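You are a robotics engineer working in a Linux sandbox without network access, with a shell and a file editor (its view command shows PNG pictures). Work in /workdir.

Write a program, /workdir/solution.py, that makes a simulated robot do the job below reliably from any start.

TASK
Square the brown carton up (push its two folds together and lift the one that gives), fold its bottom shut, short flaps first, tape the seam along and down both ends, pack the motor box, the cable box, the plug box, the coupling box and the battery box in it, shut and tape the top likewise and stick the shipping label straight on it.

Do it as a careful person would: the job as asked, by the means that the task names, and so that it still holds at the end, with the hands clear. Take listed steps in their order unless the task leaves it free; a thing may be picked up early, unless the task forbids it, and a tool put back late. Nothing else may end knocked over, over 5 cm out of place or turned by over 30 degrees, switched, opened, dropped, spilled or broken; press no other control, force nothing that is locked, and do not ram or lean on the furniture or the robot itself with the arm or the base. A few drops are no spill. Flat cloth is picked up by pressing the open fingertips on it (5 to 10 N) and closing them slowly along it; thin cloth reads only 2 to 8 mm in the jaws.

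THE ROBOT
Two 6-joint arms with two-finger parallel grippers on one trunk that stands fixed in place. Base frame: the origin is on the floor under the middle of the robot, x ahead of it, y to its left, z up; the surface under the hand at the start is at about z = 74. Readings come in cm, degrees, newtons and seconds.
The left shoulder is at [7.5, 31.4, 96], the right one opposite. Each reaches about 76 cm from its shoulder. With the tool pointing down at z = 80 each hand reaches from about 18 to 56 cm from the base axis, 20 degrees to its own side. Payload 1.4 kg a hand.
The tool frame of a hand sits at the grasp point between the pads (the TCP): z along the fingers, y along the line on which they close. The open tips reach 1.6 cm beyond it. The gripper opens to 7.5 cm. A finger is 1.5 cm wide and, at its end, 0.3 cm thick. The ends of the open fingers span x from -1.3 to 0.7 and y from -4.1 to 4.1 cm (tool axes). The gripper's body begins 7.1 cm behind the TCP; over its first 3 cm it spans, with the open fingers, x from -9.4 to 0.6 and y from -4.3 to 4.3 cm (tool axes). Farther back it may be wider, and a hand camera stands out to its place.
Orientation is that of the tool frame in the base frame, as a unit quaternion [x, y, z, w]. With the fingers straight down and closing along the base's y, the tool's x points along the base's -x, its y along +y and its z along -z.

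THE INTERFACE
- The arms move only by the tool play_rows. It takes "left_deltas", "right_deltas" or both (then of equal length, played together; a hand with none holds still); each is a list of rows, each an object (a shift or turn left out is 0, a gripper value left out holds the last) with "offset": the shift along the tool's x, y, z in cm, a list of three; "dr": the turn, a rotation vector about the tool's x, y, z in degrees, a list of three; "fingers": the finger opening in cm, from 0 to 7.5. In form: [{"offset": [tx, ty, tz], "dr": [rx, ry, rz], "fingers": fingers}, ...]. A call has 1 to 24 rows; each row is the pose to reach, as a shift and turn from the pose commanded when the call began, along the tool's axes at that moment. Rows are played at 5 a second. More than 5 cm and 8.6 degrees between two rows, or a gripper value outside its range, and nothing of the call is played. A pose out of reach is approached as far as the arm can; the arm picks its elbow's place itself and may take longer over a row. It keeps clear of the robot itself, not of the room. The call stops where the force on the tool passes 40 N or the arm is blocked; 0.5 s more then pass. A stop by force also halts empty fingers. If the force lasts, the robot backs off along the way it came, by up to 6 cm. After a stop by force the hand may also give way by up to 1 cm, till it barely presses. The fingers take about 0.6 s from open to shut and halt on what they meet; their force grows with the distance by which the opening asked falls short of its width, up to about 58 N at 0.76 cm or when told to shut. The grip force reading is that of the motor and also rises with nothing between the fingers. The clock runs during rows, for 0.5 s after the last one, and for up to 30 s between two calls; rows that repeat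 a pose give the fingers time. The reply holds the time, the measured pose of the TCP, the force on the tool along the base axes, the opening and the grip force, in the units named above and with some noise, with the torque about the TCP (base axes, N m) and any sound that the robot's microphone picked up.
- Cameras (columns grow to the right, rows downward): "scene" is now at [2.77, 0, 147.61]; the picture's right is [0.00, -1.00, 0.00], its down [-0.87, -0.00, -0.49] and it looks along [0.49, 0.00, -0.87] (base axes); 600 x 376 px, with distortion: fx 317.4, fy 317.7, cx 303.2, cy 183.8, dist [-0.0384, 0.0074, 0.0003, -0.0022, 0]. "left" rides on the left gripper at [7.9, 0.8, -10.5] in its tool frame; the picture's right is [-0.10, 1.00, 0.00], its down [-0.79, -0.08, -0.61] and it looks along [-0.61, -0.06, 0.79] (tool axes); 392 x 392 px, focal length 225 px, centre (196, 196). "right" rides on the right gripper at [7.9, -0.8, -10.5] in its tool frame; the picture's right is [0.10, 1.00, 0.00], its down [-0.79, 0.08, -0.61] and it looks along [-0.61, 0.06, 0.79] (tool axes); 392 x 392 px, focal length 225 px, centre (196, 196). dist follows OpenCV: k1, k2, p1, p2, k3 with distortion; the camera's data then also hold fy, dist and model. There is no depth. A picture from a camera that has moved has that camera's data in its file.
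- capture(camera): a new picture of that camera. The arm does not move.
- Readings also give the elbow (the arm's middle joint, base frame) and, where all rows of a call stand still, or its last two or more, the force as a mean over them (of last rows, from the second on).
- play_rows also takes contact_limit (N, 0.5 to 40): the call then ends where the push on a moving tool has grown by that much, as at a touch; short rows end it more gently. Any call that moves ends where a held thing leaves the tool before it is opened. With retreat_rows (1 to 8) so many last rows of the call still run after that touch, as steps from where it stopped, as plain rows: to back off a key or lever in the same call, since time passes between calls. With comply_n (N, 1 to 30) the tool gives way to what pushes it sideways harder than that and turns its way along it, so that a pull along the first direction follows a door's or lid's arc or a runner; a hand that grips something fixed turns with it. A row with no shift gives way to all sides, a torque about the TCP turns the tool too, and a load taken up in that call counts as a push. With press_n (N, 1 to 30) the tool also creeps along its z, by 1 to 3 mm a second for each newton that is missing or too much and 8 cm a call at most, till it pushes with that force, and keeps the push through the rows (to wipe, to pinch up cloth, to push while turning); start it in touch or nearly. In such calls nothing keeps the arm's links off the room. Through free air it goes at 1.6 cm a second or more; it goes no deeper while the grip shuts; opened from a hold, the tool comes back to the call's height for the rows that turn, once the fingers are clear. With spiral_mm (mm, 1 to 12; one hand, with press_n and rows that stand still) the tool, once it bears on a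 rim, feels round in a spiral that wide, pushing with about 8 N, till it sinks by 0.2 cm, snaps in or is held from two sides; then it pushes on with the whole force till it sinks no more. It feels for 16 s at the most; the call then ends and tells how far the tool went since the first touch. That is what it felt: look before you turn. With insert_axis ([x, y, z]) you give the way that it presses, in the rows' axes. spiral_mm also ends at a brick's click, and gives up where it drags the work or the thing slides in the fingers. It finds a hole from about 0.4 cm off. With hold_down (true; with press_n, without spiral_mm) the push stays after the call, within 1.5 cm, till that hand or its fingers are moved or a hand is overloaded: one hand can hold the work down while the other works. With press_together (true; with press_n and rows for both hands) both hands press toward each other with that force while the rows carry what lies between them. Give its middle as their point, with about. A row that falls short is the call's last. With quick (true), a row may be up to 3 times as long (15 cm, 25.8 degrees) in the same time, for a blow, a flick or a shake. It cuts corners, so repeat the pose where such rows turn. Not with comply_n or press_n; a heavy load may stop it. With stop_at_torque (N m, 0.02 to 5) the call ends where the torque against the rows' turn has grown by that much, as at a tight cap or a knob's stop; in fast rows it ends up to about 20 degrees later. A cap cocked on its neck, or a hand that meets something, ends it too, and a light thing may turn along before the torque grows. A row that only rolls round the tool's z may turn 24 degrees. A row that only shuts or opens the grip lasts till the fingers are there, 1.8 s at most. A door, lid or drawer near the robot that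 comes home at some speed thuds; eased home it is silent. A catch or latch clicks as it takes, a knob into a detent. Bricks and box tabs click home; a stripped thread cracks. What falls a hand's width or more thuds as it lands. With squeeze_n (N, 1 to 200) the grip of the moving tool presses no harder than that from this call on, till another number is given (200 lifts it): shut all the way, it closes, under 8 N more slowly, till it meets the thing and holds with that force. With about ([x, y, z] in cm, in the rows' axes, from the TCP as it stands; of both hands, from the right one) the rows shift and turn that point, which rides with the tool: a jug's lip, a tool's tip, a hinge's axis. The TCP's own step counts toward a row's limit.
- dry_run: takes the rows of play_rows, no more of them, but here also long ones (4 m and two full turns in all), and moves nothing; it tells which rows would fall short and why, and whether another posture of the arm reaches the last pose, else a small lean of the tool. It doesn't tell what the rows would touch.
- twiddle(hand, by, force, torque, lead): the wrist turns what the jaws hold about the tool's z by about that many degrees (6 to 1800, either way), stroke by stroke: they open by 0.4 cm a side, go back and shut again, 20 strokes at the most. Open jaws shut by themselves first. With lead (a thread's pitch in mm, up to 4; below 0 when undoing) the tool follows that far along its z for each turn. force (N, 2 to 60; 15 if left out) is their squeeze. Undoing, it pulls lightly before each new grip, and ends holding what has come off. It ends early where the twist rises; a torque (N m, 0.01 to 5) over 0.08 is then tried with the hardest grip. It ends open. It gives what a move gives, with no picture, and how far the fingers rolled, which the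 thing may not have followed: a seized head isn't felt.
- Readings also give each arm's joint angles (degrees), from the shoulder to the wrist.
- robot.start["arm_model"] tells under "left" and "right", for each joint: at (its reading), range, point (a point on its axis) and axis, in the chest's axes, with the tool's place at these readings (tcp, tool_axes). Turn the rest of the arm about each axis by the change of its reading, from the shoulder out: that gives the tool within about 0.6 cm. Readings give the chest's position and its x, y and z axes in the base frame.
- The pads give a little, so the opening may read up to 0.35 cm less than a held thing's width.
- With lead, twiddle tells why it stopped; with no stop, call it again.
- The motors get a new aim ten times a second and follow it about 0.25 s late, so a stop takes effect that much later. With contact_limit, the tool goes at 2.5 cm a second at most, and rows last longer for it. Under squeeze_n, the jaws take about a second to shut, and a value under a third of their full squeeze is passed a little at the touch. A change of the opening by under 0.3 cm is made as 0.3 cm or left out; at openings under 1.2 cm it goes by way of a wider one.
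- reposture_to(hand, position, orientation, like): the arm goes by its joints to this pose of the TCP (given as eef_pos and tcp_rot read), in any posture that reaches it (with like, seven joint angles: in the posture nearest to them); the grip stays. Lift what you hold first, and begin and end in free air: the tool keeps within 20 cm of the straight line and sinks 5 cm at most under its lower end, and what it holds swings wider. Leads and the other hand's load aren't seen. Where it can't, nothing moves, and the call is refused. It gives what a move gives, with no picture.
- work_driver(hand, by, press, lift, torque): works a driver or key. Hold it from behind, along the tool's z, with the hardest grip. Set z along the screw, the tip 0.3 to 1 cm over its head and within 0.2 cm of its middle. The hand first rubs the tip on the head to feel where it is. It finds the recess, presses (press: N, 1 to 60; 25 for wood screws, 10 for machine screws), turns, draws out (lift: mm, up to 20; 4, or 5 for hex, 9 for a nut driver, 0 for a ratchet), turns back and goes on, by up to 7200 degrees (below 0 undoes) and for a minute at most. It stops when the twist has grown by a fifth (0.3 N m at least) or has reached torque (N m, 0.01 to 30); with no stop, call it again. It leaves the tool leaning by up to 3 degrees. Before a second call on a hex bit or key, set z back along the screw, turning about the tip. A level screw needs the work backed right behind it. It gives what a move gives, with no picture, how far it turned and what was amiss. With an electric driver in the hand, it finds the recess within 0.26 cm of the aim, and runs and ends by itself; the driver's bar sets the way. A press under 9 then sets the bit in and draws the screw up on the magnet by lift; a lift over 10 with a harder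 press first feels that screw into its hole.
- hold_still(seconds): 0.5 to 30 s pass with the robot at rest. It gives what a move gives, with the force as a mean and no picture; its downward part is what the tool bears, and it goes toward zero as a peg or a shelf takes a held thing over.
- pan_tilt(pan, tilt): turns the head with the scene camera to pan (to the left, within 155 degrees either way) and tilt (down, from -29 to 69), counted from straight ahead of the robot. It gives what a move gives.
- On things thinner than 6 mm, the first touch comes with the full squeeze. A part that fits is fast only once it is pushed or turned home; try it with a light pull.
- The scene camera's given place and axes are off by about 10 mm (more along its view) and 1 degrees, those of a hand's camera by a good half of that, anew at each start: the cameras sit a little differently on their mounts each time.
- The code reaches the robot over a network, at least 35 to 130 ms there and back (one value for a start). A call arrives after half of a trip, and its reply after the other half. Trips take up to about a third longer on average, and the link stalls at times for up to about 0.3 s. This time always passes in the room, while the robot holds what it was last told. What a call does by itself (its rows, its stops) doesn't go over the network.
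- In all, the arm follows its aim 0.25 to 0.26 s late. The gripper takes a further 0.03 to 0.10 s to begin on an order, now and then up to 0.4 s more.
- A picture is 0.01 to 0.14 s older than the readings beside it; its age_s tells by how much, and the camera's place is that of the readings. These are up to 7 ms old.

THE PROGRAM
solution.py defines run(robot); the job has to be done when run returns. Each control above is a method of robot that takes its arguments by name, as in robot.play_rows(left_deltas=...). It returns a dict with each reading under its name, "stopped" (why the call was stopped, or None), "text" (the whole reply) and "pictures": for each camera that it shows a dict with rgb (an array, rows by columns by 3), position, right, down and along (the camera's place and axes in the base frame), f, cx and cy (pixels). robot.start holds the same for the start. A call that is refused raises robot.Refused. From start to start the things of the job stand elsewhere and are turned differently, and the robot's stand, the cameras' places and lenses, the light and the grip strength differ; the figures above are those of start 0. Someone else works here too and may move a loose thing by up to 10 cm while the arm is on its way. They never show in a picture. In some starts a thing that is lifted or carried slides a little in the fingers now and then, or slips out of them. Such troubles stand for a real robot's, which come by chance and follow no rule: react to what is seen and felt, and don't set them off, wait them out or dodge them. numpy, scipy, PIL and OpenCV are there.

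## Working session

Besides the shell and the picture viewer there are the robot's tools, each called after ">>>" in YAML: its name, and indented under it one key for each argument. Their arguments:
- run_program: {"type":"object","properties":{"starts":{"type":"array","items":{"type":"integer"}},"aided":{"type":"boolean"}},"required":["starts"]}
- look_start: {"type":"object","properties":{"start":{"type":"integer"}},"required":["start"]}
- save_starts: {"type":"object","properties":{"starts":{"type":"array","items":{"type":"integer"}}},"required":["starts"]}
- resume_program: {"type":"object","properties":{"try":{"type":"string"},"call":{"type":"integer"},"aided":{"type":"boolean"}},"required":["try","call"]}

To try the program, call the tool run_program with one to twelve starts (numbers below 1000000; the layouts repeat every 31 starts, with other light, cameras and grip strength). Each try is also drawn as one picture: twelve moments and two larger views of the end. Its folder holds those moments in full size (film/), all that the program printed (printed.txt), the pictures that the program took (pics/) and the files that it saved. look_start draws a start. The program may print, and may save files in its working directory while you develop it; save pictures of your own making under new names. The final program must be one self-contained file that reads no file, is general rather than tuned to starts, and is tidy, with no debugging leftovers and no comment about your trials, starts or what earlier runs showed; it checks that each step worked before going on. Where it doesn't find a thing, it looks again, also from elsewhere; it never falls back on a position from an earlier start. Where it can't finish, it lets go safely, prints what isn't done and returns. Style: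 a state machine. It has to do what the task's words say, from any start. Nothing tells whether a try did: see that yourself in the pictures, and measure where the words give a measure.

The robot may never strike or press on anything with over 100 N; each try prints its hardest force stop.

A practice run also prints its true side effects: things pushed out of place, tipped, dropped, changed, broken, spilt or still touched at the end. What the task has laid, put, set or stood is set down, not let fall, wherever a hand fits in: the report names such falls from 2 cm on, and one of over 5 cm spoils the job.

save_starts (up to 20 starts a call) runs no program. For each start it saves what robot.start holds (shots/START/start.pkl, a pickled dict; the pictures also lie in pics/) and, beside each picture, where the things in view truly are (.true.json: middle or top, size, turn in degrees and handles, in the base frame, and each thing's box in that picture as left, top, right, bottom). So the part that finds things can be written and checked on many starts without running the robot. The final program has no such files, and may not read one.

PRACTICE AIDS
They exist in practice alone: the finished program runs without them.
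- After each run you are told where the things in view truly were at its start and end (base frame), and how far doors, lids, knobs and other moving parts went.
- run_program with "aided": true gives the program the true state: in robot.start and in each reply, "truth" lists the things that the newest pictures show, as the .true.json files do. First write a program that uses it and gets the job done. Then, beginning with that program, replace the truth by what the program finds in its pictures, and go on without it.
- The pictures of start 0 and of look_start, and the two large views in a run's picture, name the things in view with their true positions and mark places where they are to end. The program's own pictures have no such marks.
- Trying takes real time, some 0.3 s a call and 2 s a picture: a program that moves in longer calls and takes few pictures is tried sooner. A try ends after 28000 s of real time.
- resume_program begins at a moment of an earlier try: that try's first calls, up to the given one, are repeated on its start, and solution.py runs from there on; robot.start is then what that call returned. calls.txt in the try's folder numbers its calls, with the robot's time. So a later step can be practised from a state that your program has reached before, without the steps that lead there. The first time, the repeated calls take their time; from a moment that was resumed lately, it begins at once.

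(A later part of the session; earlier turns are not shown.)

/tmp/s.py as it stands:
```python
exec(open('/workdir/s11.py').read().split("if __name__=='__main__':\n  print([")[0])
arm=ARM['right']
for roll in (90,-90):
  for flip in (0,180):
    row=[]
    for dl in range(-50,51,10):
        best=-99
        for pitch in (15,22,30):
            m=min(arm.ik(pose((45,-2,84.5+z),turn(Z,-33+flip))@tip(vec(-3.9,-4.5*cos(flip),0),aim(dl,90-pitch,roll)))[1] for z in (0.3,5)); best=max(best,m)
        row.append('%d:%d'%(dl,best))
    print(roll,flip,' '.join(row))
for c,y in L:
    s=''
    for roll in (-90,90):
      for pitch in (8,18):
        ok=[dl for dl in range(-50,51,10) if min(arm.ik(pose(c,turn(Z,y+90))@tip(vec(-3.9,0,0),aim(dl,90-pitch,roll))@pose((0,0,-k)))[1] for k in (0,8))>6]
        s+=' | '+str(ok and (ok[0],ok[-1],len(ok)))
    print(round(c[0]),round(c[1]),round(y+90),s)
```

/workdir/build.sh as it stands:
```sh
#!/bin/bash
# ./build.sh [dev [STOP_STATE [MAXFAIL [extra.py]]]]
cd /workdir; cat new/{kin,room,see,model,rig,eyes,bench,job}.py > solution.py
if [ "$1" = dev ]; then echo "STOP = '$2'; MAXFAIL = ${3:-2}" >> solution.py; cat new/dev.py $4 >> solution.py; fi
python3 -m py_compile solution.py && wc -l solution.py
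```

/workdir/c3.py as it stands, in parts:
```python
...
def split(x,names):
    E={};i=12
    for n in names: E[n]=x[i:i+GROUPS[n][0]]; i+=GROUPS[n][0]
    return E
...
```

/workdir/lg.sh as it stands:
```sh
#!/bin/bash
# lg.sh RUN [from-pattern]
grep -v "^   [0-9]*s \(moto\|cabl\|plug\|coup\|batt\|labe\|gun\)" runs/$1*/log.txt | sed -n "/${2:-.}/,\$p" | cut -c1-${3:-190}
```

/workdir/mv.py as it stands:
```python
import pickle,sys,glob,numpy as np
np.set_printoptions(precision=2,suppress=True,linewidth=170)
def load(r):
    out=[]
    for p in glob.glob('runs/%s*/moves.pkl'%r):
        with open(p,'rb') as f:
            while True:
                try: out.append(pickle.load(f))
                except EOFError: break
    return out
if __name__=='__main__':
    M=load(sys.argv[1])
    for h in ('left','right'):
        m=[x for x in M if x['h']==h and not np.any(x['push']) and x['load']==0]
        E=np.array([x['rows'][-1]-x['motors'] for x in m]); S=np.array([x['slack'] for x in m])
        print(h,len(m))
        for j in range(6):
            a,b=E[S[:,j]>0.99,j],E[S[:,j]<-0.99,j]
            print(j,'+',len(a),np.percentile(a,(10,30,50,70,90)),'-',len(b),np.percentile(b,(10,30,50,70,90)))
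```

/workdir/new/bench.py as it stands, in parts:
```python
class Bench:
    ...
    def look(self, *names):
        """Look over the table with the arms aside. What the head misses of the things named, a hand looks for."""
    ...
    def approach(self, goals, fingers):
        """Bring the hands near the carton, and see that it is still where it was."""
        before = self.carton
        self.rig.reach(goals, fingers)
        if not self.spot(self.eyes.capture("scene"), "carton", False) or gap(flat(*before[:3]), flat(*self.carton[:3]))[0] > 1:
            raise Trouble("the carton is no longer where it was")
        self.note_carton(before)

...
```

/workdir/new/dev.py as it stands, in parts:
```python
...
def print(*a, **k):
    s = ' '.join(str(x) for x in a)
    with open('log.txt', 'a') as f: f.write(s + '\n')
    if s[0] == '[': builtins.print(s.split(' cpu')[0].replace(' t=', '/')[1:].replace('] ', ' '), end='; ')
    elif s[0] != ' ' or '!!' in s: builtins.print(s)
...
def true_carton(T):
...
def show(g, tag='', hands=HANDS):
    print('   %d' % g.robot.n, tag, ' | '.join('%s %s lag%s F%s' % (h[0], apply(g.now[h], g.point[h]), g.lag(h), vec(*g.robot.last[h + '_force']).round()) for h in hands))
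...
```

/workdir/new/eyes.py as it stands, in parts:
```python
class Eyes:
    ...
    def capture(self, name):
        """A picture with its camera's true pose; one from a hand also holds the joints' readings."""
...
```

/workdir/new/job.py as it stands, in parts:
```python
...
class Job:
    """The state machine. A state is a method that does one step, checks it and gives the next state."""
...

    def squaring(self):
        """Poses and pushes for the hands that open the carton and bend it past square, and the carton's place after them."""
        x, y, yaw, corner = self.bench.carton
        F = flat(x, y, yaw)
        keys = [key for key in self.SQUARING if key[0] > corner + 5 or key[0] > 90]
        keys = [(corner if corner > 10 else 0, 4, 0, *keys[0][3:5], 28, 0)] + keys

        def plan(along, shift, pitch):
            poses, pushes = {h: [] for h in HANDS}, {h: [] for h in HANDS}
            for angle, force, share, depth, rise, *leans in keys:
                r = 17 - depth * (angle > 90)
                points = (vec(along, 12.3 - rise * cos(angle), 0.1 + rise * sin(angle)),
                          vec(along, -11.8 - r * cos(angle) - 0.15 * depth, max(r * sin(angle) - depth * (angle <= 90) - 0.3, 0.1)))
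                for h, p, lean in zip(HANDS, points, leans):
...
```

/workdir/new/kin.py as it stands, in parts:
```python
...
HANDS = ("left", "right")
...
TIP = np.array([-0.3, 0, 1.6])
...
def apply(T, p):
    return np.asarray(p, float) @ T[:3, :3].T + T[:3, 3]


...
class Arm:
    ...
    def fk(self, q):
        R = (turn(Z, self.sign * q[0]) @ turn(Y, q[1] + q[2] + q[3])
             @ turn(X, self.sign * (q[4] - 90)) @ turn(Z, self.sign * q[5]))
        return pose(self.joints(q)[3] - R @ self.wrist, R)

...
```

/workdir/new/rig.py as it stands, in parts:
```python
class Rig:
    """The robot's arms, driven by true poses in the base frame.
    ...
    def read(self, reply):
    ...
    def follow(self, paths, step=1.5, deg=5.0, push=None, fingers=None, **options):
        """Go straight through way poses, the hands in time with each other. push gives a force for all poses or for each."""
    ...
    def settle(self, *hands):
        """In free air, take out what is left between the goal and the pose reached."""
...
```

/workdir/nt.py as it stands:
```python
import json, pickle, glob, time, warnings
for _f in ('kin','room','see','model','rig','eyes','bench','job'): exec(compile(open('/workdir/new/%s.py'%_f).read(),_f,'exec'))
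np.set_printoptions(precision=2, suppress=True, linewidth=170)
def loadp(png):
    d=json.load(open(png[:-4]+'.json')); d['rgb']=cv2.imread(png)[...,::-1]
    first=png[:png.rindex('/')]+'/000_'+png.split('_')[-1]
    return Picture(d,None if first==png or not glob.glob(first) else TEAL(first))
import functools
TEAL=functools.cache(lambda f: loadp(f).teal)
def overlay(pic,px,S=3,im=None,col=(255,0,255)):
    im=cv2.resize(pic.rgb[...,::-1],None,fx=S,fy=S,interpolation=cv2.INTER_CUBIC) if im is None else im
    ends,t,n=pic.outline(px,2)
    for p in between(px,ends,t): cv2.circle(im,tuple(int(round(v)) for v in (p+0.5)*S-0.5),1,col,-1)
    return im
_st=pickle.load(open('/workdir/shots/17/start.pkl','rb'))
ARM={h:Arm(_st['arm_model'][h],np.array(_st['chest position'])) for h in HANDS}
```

```bash
cd /workdir; ./lg.sh 095_start34 "square" | head -60; echo; ./lg.sh 095_start39 "square" | head -50; cat sight.py lastpics.py
```

```text
[209 t=340] square cpu37
   210s carton [42  1 26  1]  q0.98
   226s carton [41  4 27 88] e[-0.7  0.2  0. ] 0 tilt0 th86  q0.72
[227 t=380] turn_over cpu41
   228s carton [41  4 27 88] e[-0.7  0.2  0. ] -0 tilt0 th86  q0.73
   242s carton [ 41   1 -87 100  -1   1   5   3] e[-0.4  0.5 -0. ] 1 tilt0 th79  q0.75
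[243 t=412] bottom_short cpu45
   244s carton [ 41   0 -86 102   1   3   4   0] e[-0.4  0.1 -0. ] 1 tilt0 th79  q0.80
[252 t=436] bottom_long cpu48
   254s carton [ 42  -1 -84  93  -2  92   4  92]  q0.85
   264s carton [ 43  -2 -44  94   1  93   1  89]  q0.84
   277s carton [ 43  -3 -30  94   2  95  -1  89]  q0.82
[284 t=507] tape_bottom cpu57
   286s carton [ 43  -3 -30  93  55  94  51  89]  q0.82
   287s carton [ 43  -3 -30  93  56  94  51  89]  q0.81
   289H gun(40 -46 33)e(-0.3 -0.3 0.0 0) q0.90
   301 held gun [ 0.1  0.  -0.3] [-0.4 -6.7 -0.6] q0.90
   334s carton [ 44  -4 -27  93  90  91  96  90]  q0.81
   335 taped [53. 55. 57. 58. 58. 60. 60. 60. 60. 60. 61.]
   338 taped [67. 66. 66.]
Could not tape the bottom: there is no tape down the far end.
[344 t=629] tape_bottom cpu66
   345s carton [ 44  -4 -27  94  90  93  96  90]  q0.80
   356s carton [ 43  -3 -31  94  90  94  96  90]  q0.82
   357s carton [ 43  -3 -31  94  90  96  96  90]  q0.82
   359H gun(40 -46 34)e(-0.3 -0.3 0.0 -0) q0.90
   372s carton [ 44  -3 -32  94  90  97  96  90] e[-0.5  0.3 -0.1] 0 tilt0 th88 bb90 fb90 lb97 q0.70
   373 held gun [ 0.1 -0.   0.6] [-0.2  0.  -0.3] q0.88
   404s carton [ 44  -3 -30  94  90  91  95  90]  q0.81
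   405 taped [54. 55. 56. 57. 59. 59. 60. 59. 60. 61. 61.]
   408 taped [65. 64. 63.]
Could not tape the bottom: there is no tape down the far end.
[414 t=768] tape_bottom cpu78

[186 t=292] square cpu26
   187s carton [ 39   7 -15   1] e[-0.4 -0.  -0.1] 1 tilt1 th2  q0.98
   203s carton [ 37   0 -16  85] e[-0.4  0.   0. ] 0 tilt0 th86  q0.71
[204 t=331] turn_over cpu28
   205s carton [ 37   0 -16  86] e[-0.5 -0.1  0. ] 0 tilt0 th86  q0.71
   220s carton [ 41   0 -90  94   0   2   4   1] e[-0.4 -0.1 -0. ] 1 tilt0 th86  q0.76
[221 t=359] bottom_short cpu30
   222s carton [ 41   0 -90  94   0   1   4   1] e[-0.4 -0.1 -0. ] 1 tilt0 th86  q0.77
[230 t=382] bottom_long cpu31
   232s carton [ 42  -1 -89  93  -1  92   2  92] e[-0.4 -0.1 -0. ] 1 tilt0 th88  q0.85
   246s carton [ 43  -2 -45  91  -3  94   2  84]  q0.82
   259s carton [ 43  -4 -26  92  -2  97   0  84]  q0.75
[269 t=457] tape_bottom cpu36
   271s carton [ 43  -4 -26  92  52  98  54  84]  q0.83
   272s carton [ 43  -4 -26  92  51  98  55  84]  q0.83
   275H gun(37 -43 35)e(-0.6 -0.4 0.0 0) q0.87
   286 held gun [ 0.3 -0.2  0.8] [ 0.1 -2.6 -0.8] q0.88
   319s carton [ 44  -4 -24  93  90  92  92  90]  q0.74
   320 taped [52. 58. 57. 56. 59. 60. 58. 60. 60. 57. 58.]
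   323 taped [68. 70. 68.]
Could not tape the bottom: there is no tape down the far end.
[329 t=578] tape_bottom cpu43
   330s carton [ 44  -4 -24  93  90  93  92  90]  q0.74
   343s carton [ 43  -3 -32  93  90  95  93  90]  q0.77
   344s carton [ 43  -3 -32  93  90  97  93  90]  q0.77
   346H gun(37 -43 35)e(-0.4 -0.4 0.0 0) q0.89
   357s carton [ 44  -3 -33  93  90  98  93  90] e[-0.3  0.2 -0.1] 0 tilt0 th89 bb90 fb90 lb94 q0.59
   358 held gun [-0.1 -0.2  0.4] [-0.3  0.4 -0.7] q0.91
   389s carton [ 44  -4 -29  93  90  92  92  90]  q0.76
   390 taped [55. 57. 58. 58. 59. 61. 59. 60. 59. 59. 59.]
   393 taped [62. 63. 63.]
Could not tape the bottom: there is no tape down the far end.
[399 t=713] tape_bottom cpu51
"""python3 sight.py RUN call[:name] ... -> view/a.png with the estimate overlaid"""
from nt import *
import sys
def records(path):
    out=[]
    with open(path,'rb') as f:
        while True:
            try: out.append(pickle.load(f))
            except EOFError: return out
def get(run,n,name=None):
    d=glob.glob('/workdir/runs/%s*'%run)[0]
    R=[r for r in records(d+'/sights.pkl') if r[0]==n and name in (None,r[1])]
    calls=[l.split() for l in open(d+'/calls.txt')]
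    caps=[int(c[0]) for c in calls if len(c)>3 and c[3]=='capture']
    fs=sorted(f for f in glob.glob(d+'/pics/*.png') if not f.split('/')[-1].startswith('000'))
    pic=loadp(fs[caps.index(n)-len(caps)]); 
    if R: pic.T=R[-1][3]
    return pic,R
def shapes(r,name):
    _,_,ok,T,stance,carton,place=r[:7]
    if name=='carton': return lying_blocks(carton) if stance=='lying' else standing_blocks(carton,stance)
    if name not in place: return []
    P=place[name]
    return red_parts(P) if name=='gun' else [block(P,LABEL)] if name=='label' else [block(P,BOXES[name][0])]
PAL={'table':(120,120,0),'grey':(200,200,200),'brown':(60,100,150),'tape':(90,180,230),'orange':(0,120,255),'yellow':(0,255,255),'green':(0,200,0),'blue':(255,0,0),'red':(0,0,255),'dark':(40,40,40)}
def classes(pic):
    im=np.zeros(pic.rgb.shape,np.uint8)
    for k,c in PAL.items(): im[pic.colour[k]]=c
    return im
if __name__=='__main__':
    ims=[]
    for a in sys.argv[2:]:
        if a[0]=='-': continue
        n,_,name=a.partition(':'); pic,R=get(sys.argv[1],int(n),name or None)
        S=2; im=cv2.resize(pic.rgb[...,::-1],None,fx=S,fy=S,interpolation=cv2.INTER_CUBIC)
        for r in R:
            b=shapes(r,r[1])
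            if b: overlay(pic,pic.project(corners(b)),S,im,(255,0,255) if r[2] else (0,0,255))
        out=[im]+([cv2.resize(classes(pic),None,fx=S,fy=S,interpolation=0)] if '-c' in sys.argv else [])
        for im in out: ims.append(cv2.resize(im[:,224:976] if im.shape[1]>800 else im,(600,600),interpolation=cv2.INTER_AREA))
    k=2 if len(ims) in (2,4) else min(3,len(ims))
    while len(ims)%k: ims.append(ims[0]*0)
    cv2.imwrite('view/a.png',np.vstack([np.hstack(ims[i:i+k]) for i in range(0,len(ims),k)]))
import cv2,glob,numpy as np,sys
d=sys.argv[1]; items=[]
for a in sys.argv[2:]:
    cam,i=a.split(':'); f=sorted(glob.glob(f'runs/{d}*/pics/*_{cam}.png'))[int(i)]; im=cv2.imread(f)
    im=cv2.resize(im[50:290,190:430],(480,480),interpolation=cv2.INTER_CUBIC) if cam=='scene' else cv2.resize(im,(480,480))
    cv2.putText(im,f.split('/')[-1],(4,16),0,0.5,(0,255,255),1); items.append(im)
while len(items)>3 and len(items)%3: items.append(items[0]*0)
cv2.imwrite('view/a.png',np.vstack([np.hstack(items[k:k+3]) for k in range(0,len(items),3)]))
```

```bash
cd /workdir; python3 sight.py 095_start38 135:carton 140:carton 147:carton 153:carton 2>&1 | tail -3; cat runs/095_start38/calls.txt | sed -n 134,148p; python3 - <<'E'
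from mv import *
np.set_printoptions(precision=1,suppress=True,linewidth=200)
from nt import *
for m in load('095_start38'):
    if 136<=m['n']<=146: print(m['n'],m['h'],len(m['rows']),'goal',apply(ARM[m['h']].fk(m['goal']),TIP),'lag',m['lag'],'push',m['push'],'F',m['F'])
E
```

```text
    pic=loadp(fs[caps.index(n)-len(caps)]);
                 ~~~~~~~~~~^^^
ValueError: 140 is not in list
134 215.0 s hold_still
135 215.1 s capture
136 219.7 s play_rows
137 219.8 s capture
138 221.4 s play_rows
139 222.3 s play_rows
140 223.3 s play_rows
141 226.2 s play_rows
142 231.9 s play_rows
143 237.3 s play_rows
144 240.8 s hold_still
145 244.5 s play_rows
146 249.1 s play_rows
147 249.1 s capture
148 250.6 s play_rows
136 left 15 goal [52.03 25.01 79.24] lag [-0.14  0.02 -0.08] push [0. 0. 0.] F [-7.7, -0.9, 0.6]
136 right 15 goal [ 43.38 -18.11  78.81] lag [0.   0.08 0.  ] push [0. 0. 0.] F [1.0, -1.3, 2.8]
138 left 4 goal [52.03 25.01 75.44] lag [-0.19 -0.09  0.01] push [0. 0. 0.] F [0.7, 0.6, 3.0]
138 right 4 goal [ 43.38 -18.11  75.01] lag [-0.19 -0.03 -0.03] push [0. 0. 0.] F [1.1, -0.3, 3.1]
139 left 2 goal [52.03 25.01 75.44] lag [ 0.19 -0.13  0.22] push [0. 0. 0.] F [-7.9, -0.6, 3.2]
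140 left 2 goal [52.03 25.01 75.44] lag [ 0.05 -0.08  0.11] push [0. 0. 0.] F [-7.3, -0.8, 1.6]
141 left 10 goal [51.62 23.46 74.24] lag [-0.25 -0.02 -0.03] push [-1.03 -3.86 -2.  ] F [7.7, 6.9, 0.0]
141 right 10 goal [ 43.8  -16.56  73.81] lag [-0.3   0.25 -0.21] push [ 1.03  3.86 -2.  ] F [-5.6, -6.6, 2.8]
143 left 48 goal [50.18 18.04 78.33] lag [-0.16 -1.85  1.55] push [-1.49 -5.6   1.57] F [-10.1, -5.5, 2.4]
143 right 48 goal [48.13 -0.34 82.95] lag [-0.54  2.65  0.5 ] push [ 1.49  5.6  -1.57] F [-4.6, -3.6, 1.6]
145 left 15 goal [51.08 21.4  81.16] lag [0.21 0.15 0.02] push [0. 0. 0.] F [-9.1, -4.4, 2.2]
145 right 15 goal [ 44.31 -14.65  89.19] lag [0.34 0.07 0.15] push [0. 0. 0.] F [5.4, 3.3, 1.0]
146 left 19 goal [23.67 51.05 93.73] lag [ 0.02 -0.05  0.11] push [0. 0. 0.] F [3.9, 3.3, 2.1]
146 right 19 goal [ 23.68 -51.05  93.73] lag [-0.15  0.15  0.07] push [0. 0. 0.] F [2.3, -1.7, 1.3]
```

View /workdir/view/a.png

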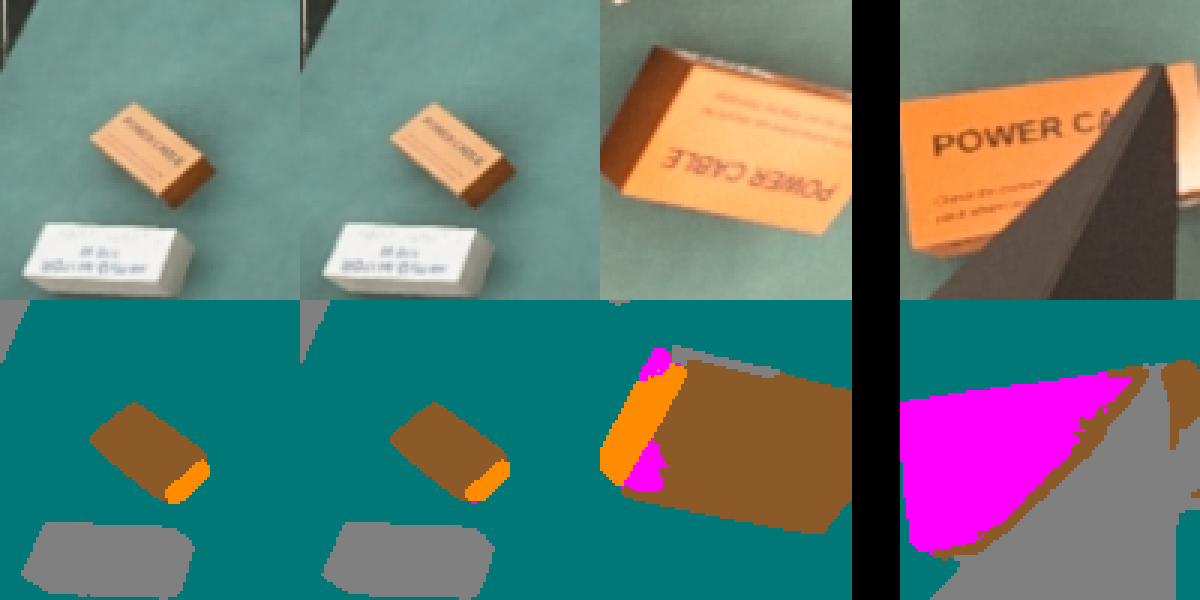

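```bash
cd /workdir; python3 sight.py 095_start38 135:carton 137:carton 147:carton 2>&1 | tail -3; ls runs/095_start38/film | head -20
```

```text
00_0s.png
01_23s.png
02_51s.png
03_72s.png
04_96s.png
05_110s.png
06_133s.png
07_162s.png
08_193s.png
09_214s.png
10_245s.png
11_265s.png
```

View /workdir/view/a.png

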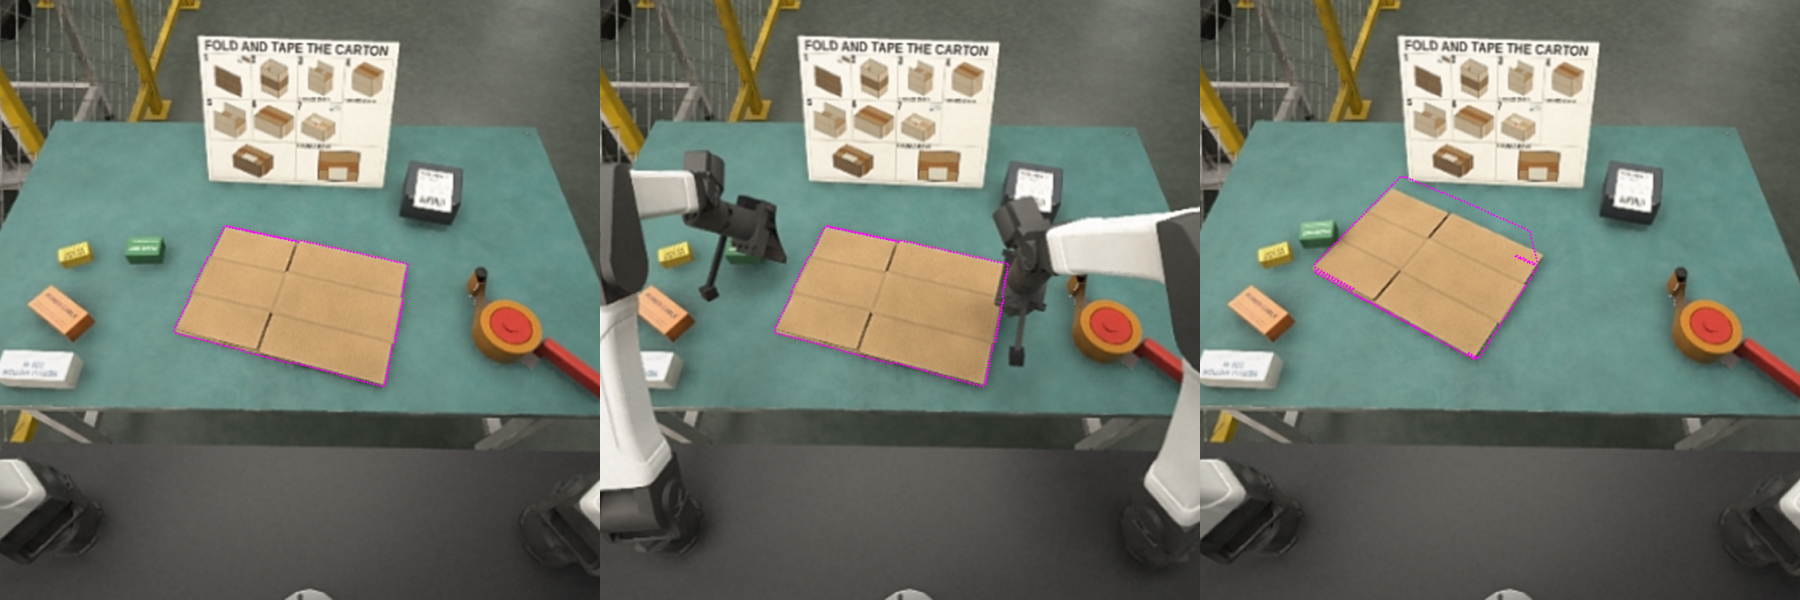

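```bash
cd /workdir; cat > exp/t8.py <<'E'
def square(self):
    bench, rig = self.bench, self.rig
    bench.look("carton")
    poses, pushes, place = self.squaring()
    bench.approach({h: poses[h][0] for h in HANDS}, dict.fromkeys(HANDS, 0))
    rig.follow({h: poses[h][1:2] for h in HANDS}); rig.settle(*HANDS)
    show(rig,'over')
    for f in (0,1.5,3,5,8,5,2):
        rig.follow({h: poses[h][2:3] for h in HANDS}, step=0.3, push={h: -f*Z for h in HANDS}); show(rig,'f%.1f'%f)
    for h in HANDS: print('  ',h,rig.bias[h],rig.arm[h].base-rig.ideal[h].base, poses[h][2][:3,2].round(2)*100)
    return 'done'
Job.square=square
E
./build.sh dev none 1 exp/t8.py
```

```text
1996 solution.py
```

>>> resume_program:
  try: "095_start38"
  call: 134
  aided: true

```text
start 38: the program ran to its end; ended at 234 s after 18 calls; force stops 0; side effects: none; picture: runs/096_start38/film.png
truly, at the start (base frame, cm): brown carton middle [49.9, 11.3, 74.2], turned -105.0 degrees; motor box middle [30.9, 48.3, 76.1], turned 88.0 degrees; brown carton inside top [45.6, 12.5, 82.8], turned -105.0 degrees; cable box middle [42.6, 48.2, 75.8], turned -124.0 degrees; plug box middle [70.8, 36.2, 75.6], turned 92.0 degrees; coupling box middle [72.4, 18.5, 76.0], turned 102.0 degrees; battery box middle [64.1, 27.1, 75.3], turned 130.0 degrees; shipping label middle [71.2, -26.2, 81.5], turned -102.0 degrees; brown carton back bottom flap middle [36.5, -2.7, 75.2], turned to 0.0 degrees (shut 90.0, open 0.0); brown carton back wall middle [45.6, -5.1, 75.2], turned to 178.0 degrees (shut 90.0, open 0.0); brown carton front bottom flap middle [40.8, 13.7, 74.2], turned to 0.0 degrees (shut 90.0, open 0.0); brown carton left bottom flap middle [42.1, 17.0, 74.9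], turned to 0.0 degrees (shut 90.0, open 0.0); brown carton back top flap middle [54.6, -7.5, 75.2], turned to 0.0 degrees (shut 90.0, open 0.0); brown carton left wall middle [50.8, 14.7, 74.9], turned to 2.0 degrees (shut 90.0, open 0.0); brown carton front top flap middle [59.0, 9.0, 74.2], turned to 0.0 degrees (shut 90.0, open 0.0); brown carton left top flap middle [59.5, 12.5, 74.9], turned to 0.0 degrees (shut 90.0, open 0.0)
truly, at the end (base frame, cm): brown carton middle [49.9, 11.3, 74.2], turned -105.0 degrees; motor box middle [30.9, 48.3, 76.1], turned 88.0 degrees; brown carton inside top [45.6, 12.5, 82.8], turned -105.0 degrees; cable box middle [42.6, 48.2, 75.8], turned -124.0 degrees; plug box middle [58.2, 35.3, 75.6], turned 92.0 degrees; coupling box middle [33.7, 63.8, 76.0], turned 142.0 degrees; battery box middle [56.9, 50.0, 75.3], turned 113.0 degrees; shipping label middle [71.2, -26.2, 81.5], turned -102.0 degrees; brown carton right wall middle [44.7, -8.5, 74.5], turned to 2.0 degrees (shut 90.0, open 0.0); brown carton left wall middle [50.8, 14.7, 74.9], turned to 2.0 degrees (shut 90.0, open 0.0); brown carton right bottom flap middle [36.0, -6.2, 74.5], turned to -0.0 degrees (shut 90.0, open 0.0); brown carton left bottom flap middle [42.1, 17.0, 74.9], turned to 0.0 degrees (shut 90.0, open 0.0); brown carton back wall middle [45.6, -5.1, 75.2], turned to 178.0 degrees (shut 90.0, open 0.0); brown carton left top flap middle [59.5, 12.5, 74.9], turned to 0.0 degrees (shut 90.0, open 0.0); brown carton back bottom flap middle [36.5, -2.7, 75.2], turned to 0.0 degrees (shut 90.0, open 0.0); brown carton front bottom flap middle [40.8, 13.7, 74.2], turned to 0.0 degrees (shut 90.0, open 0.0)
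truly, parts that move: brown carton back bottom flap turns from 90 (shut) to 0 (open) degrees: 0 at the start, 0 to 0 on the way, 0 at the end; brown carton back wall turns from 90 (shut) to 0 (open) degrees: 178 at the start, 178 to 178 on the way, 178 at the end; brown carton front bottom flap turns from 90 (shut) to 0 (open) degrees: 0 at the start, 0 to 0 on the way, 0 at the end; brown carton left bottom flap turns from 90 (shut) to 0 (open) degrees: 0 at the start, 0 to 0 on the way, 0 at the end; brown carton back top flap turns from 90 (shut) to 0 (open) degrees: 0 at the start, 0 to 0 on the way, 0 at the end; brown carton left wall turns from 90 (shut) to 0 (open) degrees: 2 at the start, 2 to 2 on the way, 2 at the end; brown carton front top flap turns from 90 (shut) to 0 (open) degrees: 0 at the start, 0 to 0 on the way, 0 at the end; brown carton left top flap turns from 90 (shut) to 0 (open) degrees: 0 at the start, 0 to 0 on the way, 0 at the end
135/216 square; The carton is packed, taped and labelled.
```

```bash
cd /workdir; ./lg.sh 096
```

```text
[135 t=216] square cpu0
   136s carton [ 49  11 -15   1]  q0.98
   145 over l [52.8 24.5 75.3] lag[-0.1 -0.2  0. ] F[-0.  0.  3.] | r [ 41.2 -18.2  75.1] lag[-0.3 -0.1 -0.2] F[-0. -0.  2.]
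   146 f0.0 l [52.8 24.5 74.2] lag[-0.1 -0.2  0.1] F[0. 0. 4.] | r [ 41.3 -18.2  74.1] lag[-0.1 -0.1 -0. ] F[1. 0. 3.]
   147 f1.5 l [52.7 24.5 74. ] lag[-0.1 -0.2 -0.1] F[-1.  1.  5.] | r [ 41.3 -18.2  73.9] lag[-0.2 -0.1 -0.2] F[-1. -1.  5.]
   148 f3.0 l [52.7 24.5 74. ] lag[-0.1 -0.2 -0.1] F[-1. -1.  6.] | r [ 41.3 -18.2  73.9] lag[-0.1 -0.1 -0.2] F[-0. -1.  6.]
   149 f5.0 l [52.7 24.5 73.9] lag[-0.1 -0.2 -0.2] F[-0.  2.  8.] | r [ 41.3 -18.1  73.9] lag[-0.1  0.  -0.2] F[-2. -2.  8.]
   150 f8.0 l [52.7 24.5 73.9] lag[-0.2 -0.1 -0.2] F[ 2.  2. 10.] | r [ 41.2 -18.2  73.9] lag[-0.2 -0.  -0.2] F[ 0. -0. 11.]
   151 f5.0 l [52.7 24.5 73.9] lag[-0.2 -0.2 -0.2] F[0. 2. 8.] | r [ 41.3 -18.2  73.9] lag[-0.2 -0.1 -0.2] F[-1. -0.  8.]
   152 f2.0 l [52.8 24.5 74. ] lag[-0.1 -0.2 -0.1] F[-3.  1.  6.] | r [ 41.3 -18.2  73.9] lag[-0.1 -0.  -0.2] F[-2. -1.  8.]
   left [ 0.2 -0.2  0.   2.   1.2 -0.3] [ 0.8 -0.3 -0.1] [ 31. -57. -76.]
   right [-0.4  0.3 -0.4 -4.3 -1.6 -2.4] [-1.9 -0.   0.3] [ 33.  -9. -94.]
The carton is packed, taped and labelled.
```

```bash
cd /workdir; cat > exp/t8.py <<'E'
def square(self):
    bench, rig = self.bench, self.rig
    bench.look("carton")
    poses, pushes, place = self.squaring()
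    def go(part, step=1.2):
        rig.follow({h: poses[h][part] for h in HANDS}, step=step, deg=4, push={h: pushes[h][part] for h in HANDS})
    bench.approach({h: poses[h][0] for h in HANDS}, dict.fromkeys(HANDS, 0))
    go(slice(1, 2)); rig.settle(*HANDS); go(slice(2, 4), 0.3); show(rig,'in'); self.eyes.capture('left'); self.eyes.capture('right')
    for i in range(4,8):
        go(slice(i,i+1)); self.eyes.capture('left'); self.eyes.capture('scene'); T=rig.robot.truth; F,th=true_carton(T)
        show(rig,'k%d th%.0f %s'%(i,th,None if F is None else F[:3,3]))
    return 'done'
Job.square=square
E
./build.sh dev none 1 exp/t8.py
```

```text
1997 solution.py
```

>>> resume_program:
  try: "095_start38"
  call: 134
  aided: true

```text
start 38: the program ran to its end; ended at 235 s after 23 calls; force stops 0; side effects: pk carton left is still touched; pk carton right is still touched; pk carton back is still touched; picture: runs/097_start38/film.png
truly, at the start (base frame, cm): brown carton middle [49.9, 11.3, 74.2], turned -105.0 degrees; motor box middle [30.9, 48.3, 76.1], turned 88.0 degrees; brown carton inside top [45.6, 12.5, 82.8], turned -105.0 degrees; cable box middle [42.6, 48.2, 75.8], turned -124.0 degrees; plug box middle [70.8, 36.2, 75.6], turned 92.0 degrees; coupling box middle [72.4, 18.5, 76.0], turned 102.0 degrees; battery box middle [64.1, 27.1, 75.3], turned 130.0 degrees; shipping label middle [71.2, -26.2, 81.5], turned -102.0 degrees; brown carton back bottom flap middle [36.5, -2.7, 75.2], turned to 0.0 degrees (shut 90.0, open 0.0); brown carton back wall middle [45.6, -5.1, 75.2], turned to 178.0 degrees (shut 90.0, open 0.0); brown carton front bottom flap middle [40.8, 13.7, 74.2], turned to 0.0 degrees (shut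 90.0, open 0.0); brown carton left bottom flap middle [42.1, 17.0, 74.9], turned to 0.0 degrees (shut 90.0, open 0.0); brown carton back top flap middle [54.6, -7.5, 75.2], turned to 0.0 degrees (shut 90.0, open 0.0); brown carton left wall middle [50.8, 14.7, 74.9], turned to 2.0 degrees (shut 90.0, open 0.0); brown carton front top flap middle [59.0, 9.0, 74.2], turned to 0.0 degrees (shut 90.0, open 0.0); brown carton left top flap middle [59.5, 12.5, 74.9], turned to 0.0 degrees (shut 90.0, open 0.0)
truly, at the end (base frame, cm): brown carton middle [50.1, 12.0, 76.6], turned -106.0 degrees; motor box middle [30.9, 48.3, 76.1], turned 88.0 degrees; brown carton inside top [46.3, 15.0, 85.1], turned -106.0 degrees; cable box middle [42.6, 48.2, 75.8], turned -124.0 degrees; plug box middle [58.2, 35.3, 75.6], turned 92.0 degrees; coupling box middle [33.7, 63.8, 76.0], turned 142.0 degrees; battery box middle [56.9, 50.0, 75.3], turned 113.0 degrees; shipping label middle [71.2, -26.2, 81.5], turned -102.0 degrees; brown carton right wall middle [44.6, -7.2, 81.1], turned to 2.0 degrees (shut 90.0, open 0.0); brown carton left wall middle [51.1, 15.5, 76.6], turned to 2.0 degrees (shut 90.0, open 0.0); brown carton left bottom flap middle [42.4, 17.9, 76.6], turned to 0.0 degrees (shut 90.0, open 0.0); brown carton right bottom flap middle [36.0, -4.8, 81.1], turned to -0.0 degrees (shut 90.0, open 0.0); brown carton back wall middle [45.6, -3.8, 81.1], turned to 178.0 degrees (shut 90.0, open 0.0); brown carton left top flap middle [59.7, 13.0, 76.6], turned to 0.0 degrees (shut 90.0, open 0.0); brown carton front bottom flap middle [41.1, 14.6, 76.6], turned to 0.0 degrees (shut 90.0, open 0.0); brown carton back bottom flap middle [36.6, -1.2, 81.1], turned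 to 0.0 degrees (shut 90.0, open 0.0)
truly, parts that move: brown carton back bottom flap turns from 90 (shut) to 0 (open) degrees: 0 at the start, 0 to 0 on the way, 0 at the end; brown carton back wall turns from 90 (shut) to 0 (open) degrees: 178 at the start, 178 to 178 on the way, 178 at the end; brown carton front bottom flap turns from 90 (shut) to 0 (open) degrees: 0 at the start, 0 to 0.1 on the way, 0 at the end; brown carton left bottom flap turns from 90 (shut) to 0 (open) degrees: 0 at the start, 0 to 0 on the way, 0 at the end; brown carton back top flap turns from 90 (shut) to 0 (open) degrees: 0 at the start, 0 to 0 on the way, 0 at the end; brown carton left wall turns from 90 (shut) to 0 (open) degrees: 2 at the start, 2 to 2 on the way, 2 at the end; brown carton front top flap turns from 90 (shut) to 0 (open) degrees: 0 at the start, 0 to 0 on the way, 0 at the end; brown carton left top flap turns from 90 (shut) to 0 (open) degrees: 0 at the start, 0 to 0 on the way, 0 at the end
135/216 square; The carton is packed, taped and labelled.
```

```bash
cd /workdir; ./lg.sh 097; python3 lastpics.py 097 left:-5 left:-4 left:-3 left:-2 left:-1 right:-1
```

```text
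[135 t=216] square cpu1
   136s carton [ 49  11 -15   1]  q0.98
   143 in l [52.2 23.3 74. ] lag[-0.2  0.2 -0.1] F[ 6.  7. -0.] | r [ 41.8 -16.2  74. ] lag[-0.1  0.4 -0.1] F[-6. -6.  3.]
   148 k4 th2 [47.9  3.7 75.8] l [52.1 23.  74. ] lag[-0.3 -0.1 -0.1] F[ 6. 12.  0.] | r [ 41.6 -15.8  76.3] lag[-0.3  0.5 -0.1] F[ -3. -11.  -4.]
   151 k5 th2 [47.9  3.7 75.8] l [52.1 23.  74. ] lag[-0.3 -0.1 -0.1] F[ 5. 13. -2.] | r [ 41.6 -15.7  76.4] lag[-0.3  0.6  0.1] F[ -3. -13.  -4.]
   154 k6 th2 [47.9  3.8 77.3] l [52.2 23.  74.1] lag[-0.3 -0.2 -0. ] F[ 5. 11. -1.] | r [ 41.6 -15.4  79.3] lag[-0.5  0.1 -0.2] F[ -4. -11.  -3.]
   157 k7 th2 [47.9  4.1 78.9] l [52.2 23.2 74.1] lag[-0.3  0.1 -0. ] F[ 1.  7. -1.] | r [ 41.7 -15.   82.4] lag[-0.9 -0.9 -0.3] F[-2. -9. -3.]
The carton is packed, taped and labelled.
```

View /workdir/view/a.png

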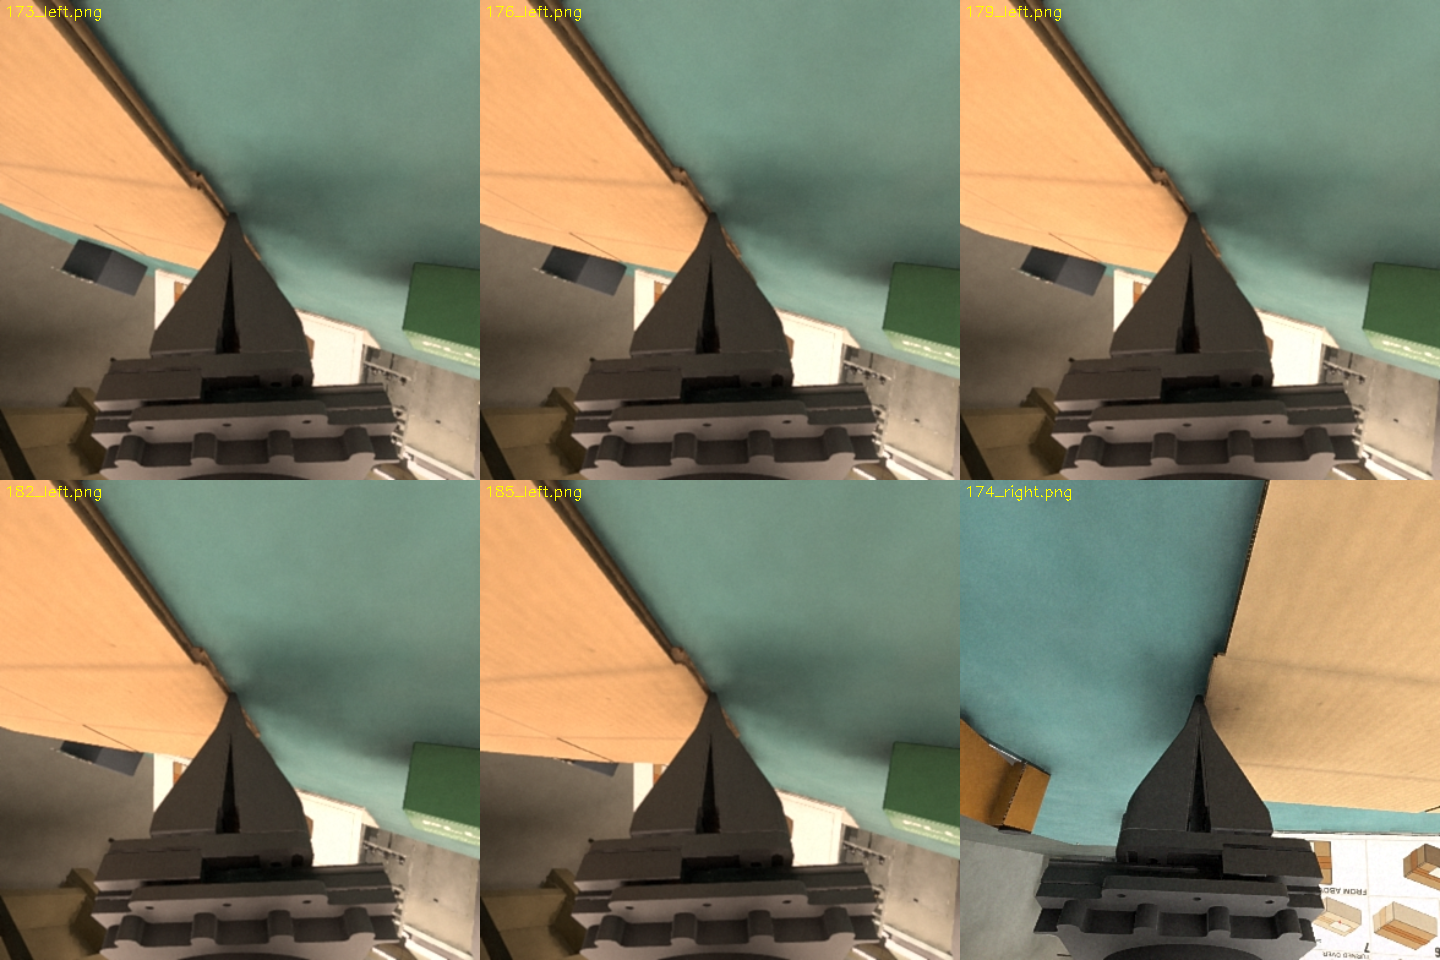

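```bash
cd /workdir; cat > exp/t8.py <<'E'
def square(self):
    bench, rig = self.bench, self.rig
    for LL, RL in CONF:
        bench.look("carton")
        S=Job.SQUARING
        Job.SQUARING=[(8,f,0,0,0,LL,RL) for f in (4,6,8,10,12,14,17,20)]+S[2:]
        src=inspect_src
        poses, pushes, place = self.squaring2(LL,RL)
        Job.SQUARING=S
        Rig.MOST_GIVE=11
        def go(part, step=1.2):
            rig.follow({h: poses[h][part] for h in HANDS}, step=step, deg=4, push={h: pushes[h][part] for h in HANDS})
        bench.approach({h: poses[h][0] for h in HANDS}, dict.fromkeys(HANDS, 0))
        go(slice(1, 2)); rig.settle(*HANDS); go(slice(2, 4), 0.3)
        for i in range(4,12):
            go(slice(i,i+1)); self.eyes.capture('left'); T=rig.robot.truth; F,th=true_carton(T)
            show(rig,'L%d R%d f%.0f th%.1f lead %.1f %.1f'%(LL,RL,np.linalg.norm(pushes['right'][i]),th,*[np.abs(rig.sent[h]-rig.motors[h]).max() for h in HANDS]))
            if th>3: return 'done'
        go(slice(3,4)); go(slice(2,3)); go(slice(0,1))
    return 'done'
inspect_src=0
Job.square=square
E
python3 - >> exp/t8.py <<'E'
import textwrap
s=open('/workdir/new/job.py').read()
s=textwrap.dedent('    def squaring(self):'+s.split('    def squaring(self):')[1].split('    def square(self)')[0])
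s=s.replace('def squaring(self)','def squaring2(self,LL,RL)').replace('28, 0)] + keys','LL, RL)] + keys').replace('key[0] > corner + 5','key[0] > corner + 1')
print(s); print('Job.squaring2=squaring2')
E
cp exp/t8.py exp/t8base.py; echo "CONF=[(28,-10),(28,0),(28,12),(40,0)]" >> exp/t8.py; ./build.sh dev none 1 exp/t8.py
```

```text
2040 solution.py
```

>>> resume_program:
  try: "095_start38"
  call: 134
  aided: true

```text
start 38: the program ran to its end; ended at 333 s after 120 calls; force stops 0; side effects: none; picture: runs/098_start38/film.png
truly, at the start (base frame, cm): brown carton middle [49.9, 11.3, 74.2], turned -105.0 degrees; motor box middle [30.9, 48.3, 76.1], turned 88.0 degrees; brown carton inside top [45.6, 12.5, 82.8], turned -105.0 degrees; cable box middle [42.6, 48.2, 75.8], turned -124.0 degrees; plug box middle [70.8, 36.2, 75.6], turned 92.0 degrees; coupling box middle [72.4, 18.5, 76.0], turned 102.0 degrees; battery box middle [64.1, 27.1, 75.3], turned 130.0 degrees; shipping label middle [71.2, -26.2, 81.5], turned -102.0 degrees; brown carton back bottom flap middle [36.5, -2.7, 75.2], turned to 0.0 degrees (shut 90.0, open 0.0); brown carton back wall middle [45.6, -5.1, 75.2], turned to 178.0 degrees (shut 90.0, open 0.0); brown carton front bottom flap middle [40.8, 13.7, 74.2], turned to 0.0 degrees (shut 90.0, open 0.0); brown carton left bottom flap middle [42.1, 17.0, 74.9], turned to 0.0 degrees (shut 90.0, open 0.0); brown carton back top flap middle [54.6, -7.5, 75.2], turned to 0.0 degrees (shut 90.0, open 0.0); brown carton left wall middle [50.8, 14.7, 74.9], turned to 2.0 degrees (shut 90.0, open 0.0); brown carton front top flap middle [59.0, 9.0, 74.2], turned to 0.0 degrees (shut 90.0, open 0.0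); brown carton left top flap middle [59.5, 12.5, 74.9], turned to 0.0 degrees (shut 90.0, open 0.0)
truly, at the end (base frame, cm): brown carton middle [50.1, 12.5, 74.2], turned -106.0 degrees; motor box middle [30.9, 48.3, 76.1], turned 88.0 degrees; brown carton inside top [45.9, 13.7, 82.8], turned -106.0 degrees; cable box middle [42.6, 48.2, 75.8], turned -124.0 degrees; plug box middle [58.2, 35.3, 75.6], turned 92.0 degrees; coupling box middle [33.7, 63.8, 76.0], turned 142.0 degrees; battery box middle [56.9, 50.0, 75.3], turned 113.0 degrees; shipping label middle [71.2, -26.2, 81.5], turned -102.0 degrees; brown carton right wall middle [44.3, -7.2, 74.5], turned to 2.0 degrees (shut 90.0, open 0.0); brown carton left wall middle [51.1, 15.8, 74.9], turned to 2.0 degrees (shut 90.0, open 0.0); brown carton right bottom flap middle [35.7, -4.7, 74.5], turned to -0.0 degrees (shut 90.0, open 0.0); brown carton left bottom flap middle [42.5, 18.4, 74.9], turned to 0.0 degrees (shut 90.0, open 0.0); brown carton back wall middle [45.3, -3.8, 75.2], turned to 178.0 degrees (shut 90.0, open 0.0); brown carton back bottom flap middle [36.3, -1.2, 75.2], turned to 0.0 degrees (shut 90.0, open 0.0); brown carton front bottom flap middle [41.1, 15.1, 74.2], turned to 0.2 degrees (shut 90.0, open 0.0); brown carton left top flap middle [59.8, 13.3, 74.9], turned to 0.0 degrees (shut 90.0, open 0.0)
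truly, parts that move: brown carton back bottom flap turns from 90 (shut) to 0 (open) degrees: 0 at the start, 0 to 0 on the way, 0 at the end; brown carton back wall turns from 90 (shut) to 0 (open) degrees: 178 at the start, 178 to 178 on the way, 178 at the end; brown carton front bottom flap turns from 90 (shut) to 0 (open) degrees: 0 at the start, 0 to 0.2 on the way, 0.2 at the end; brown carton left bottom flap turns from 90 (shut) to 0 (open) degrees: 0 at the start, 0 to 0 on the way, 0 at the end; brown carton back top flap turns from 90 (shut) to 0 (open) degrees: 0 at the start, 0 to 0 on the way, 0 at the end; brown carton left wall turns from 90 (shut) to 0 (open) degrees: 2 at the start, 2 to 2 on the way, 2 at the end; brown carton front top flap turns from 90 (shut) to 0 (open) degrees: 0 at the start, 0 to 0.2 on the way, 0.2 at the end; brown carton left top flap turns from 90 (shut) to 0 (open) degrees: 0 at the start, 0 to 0 on the way, 0 at the end
135/216 square; The carton is packed, taped and labelled.
```

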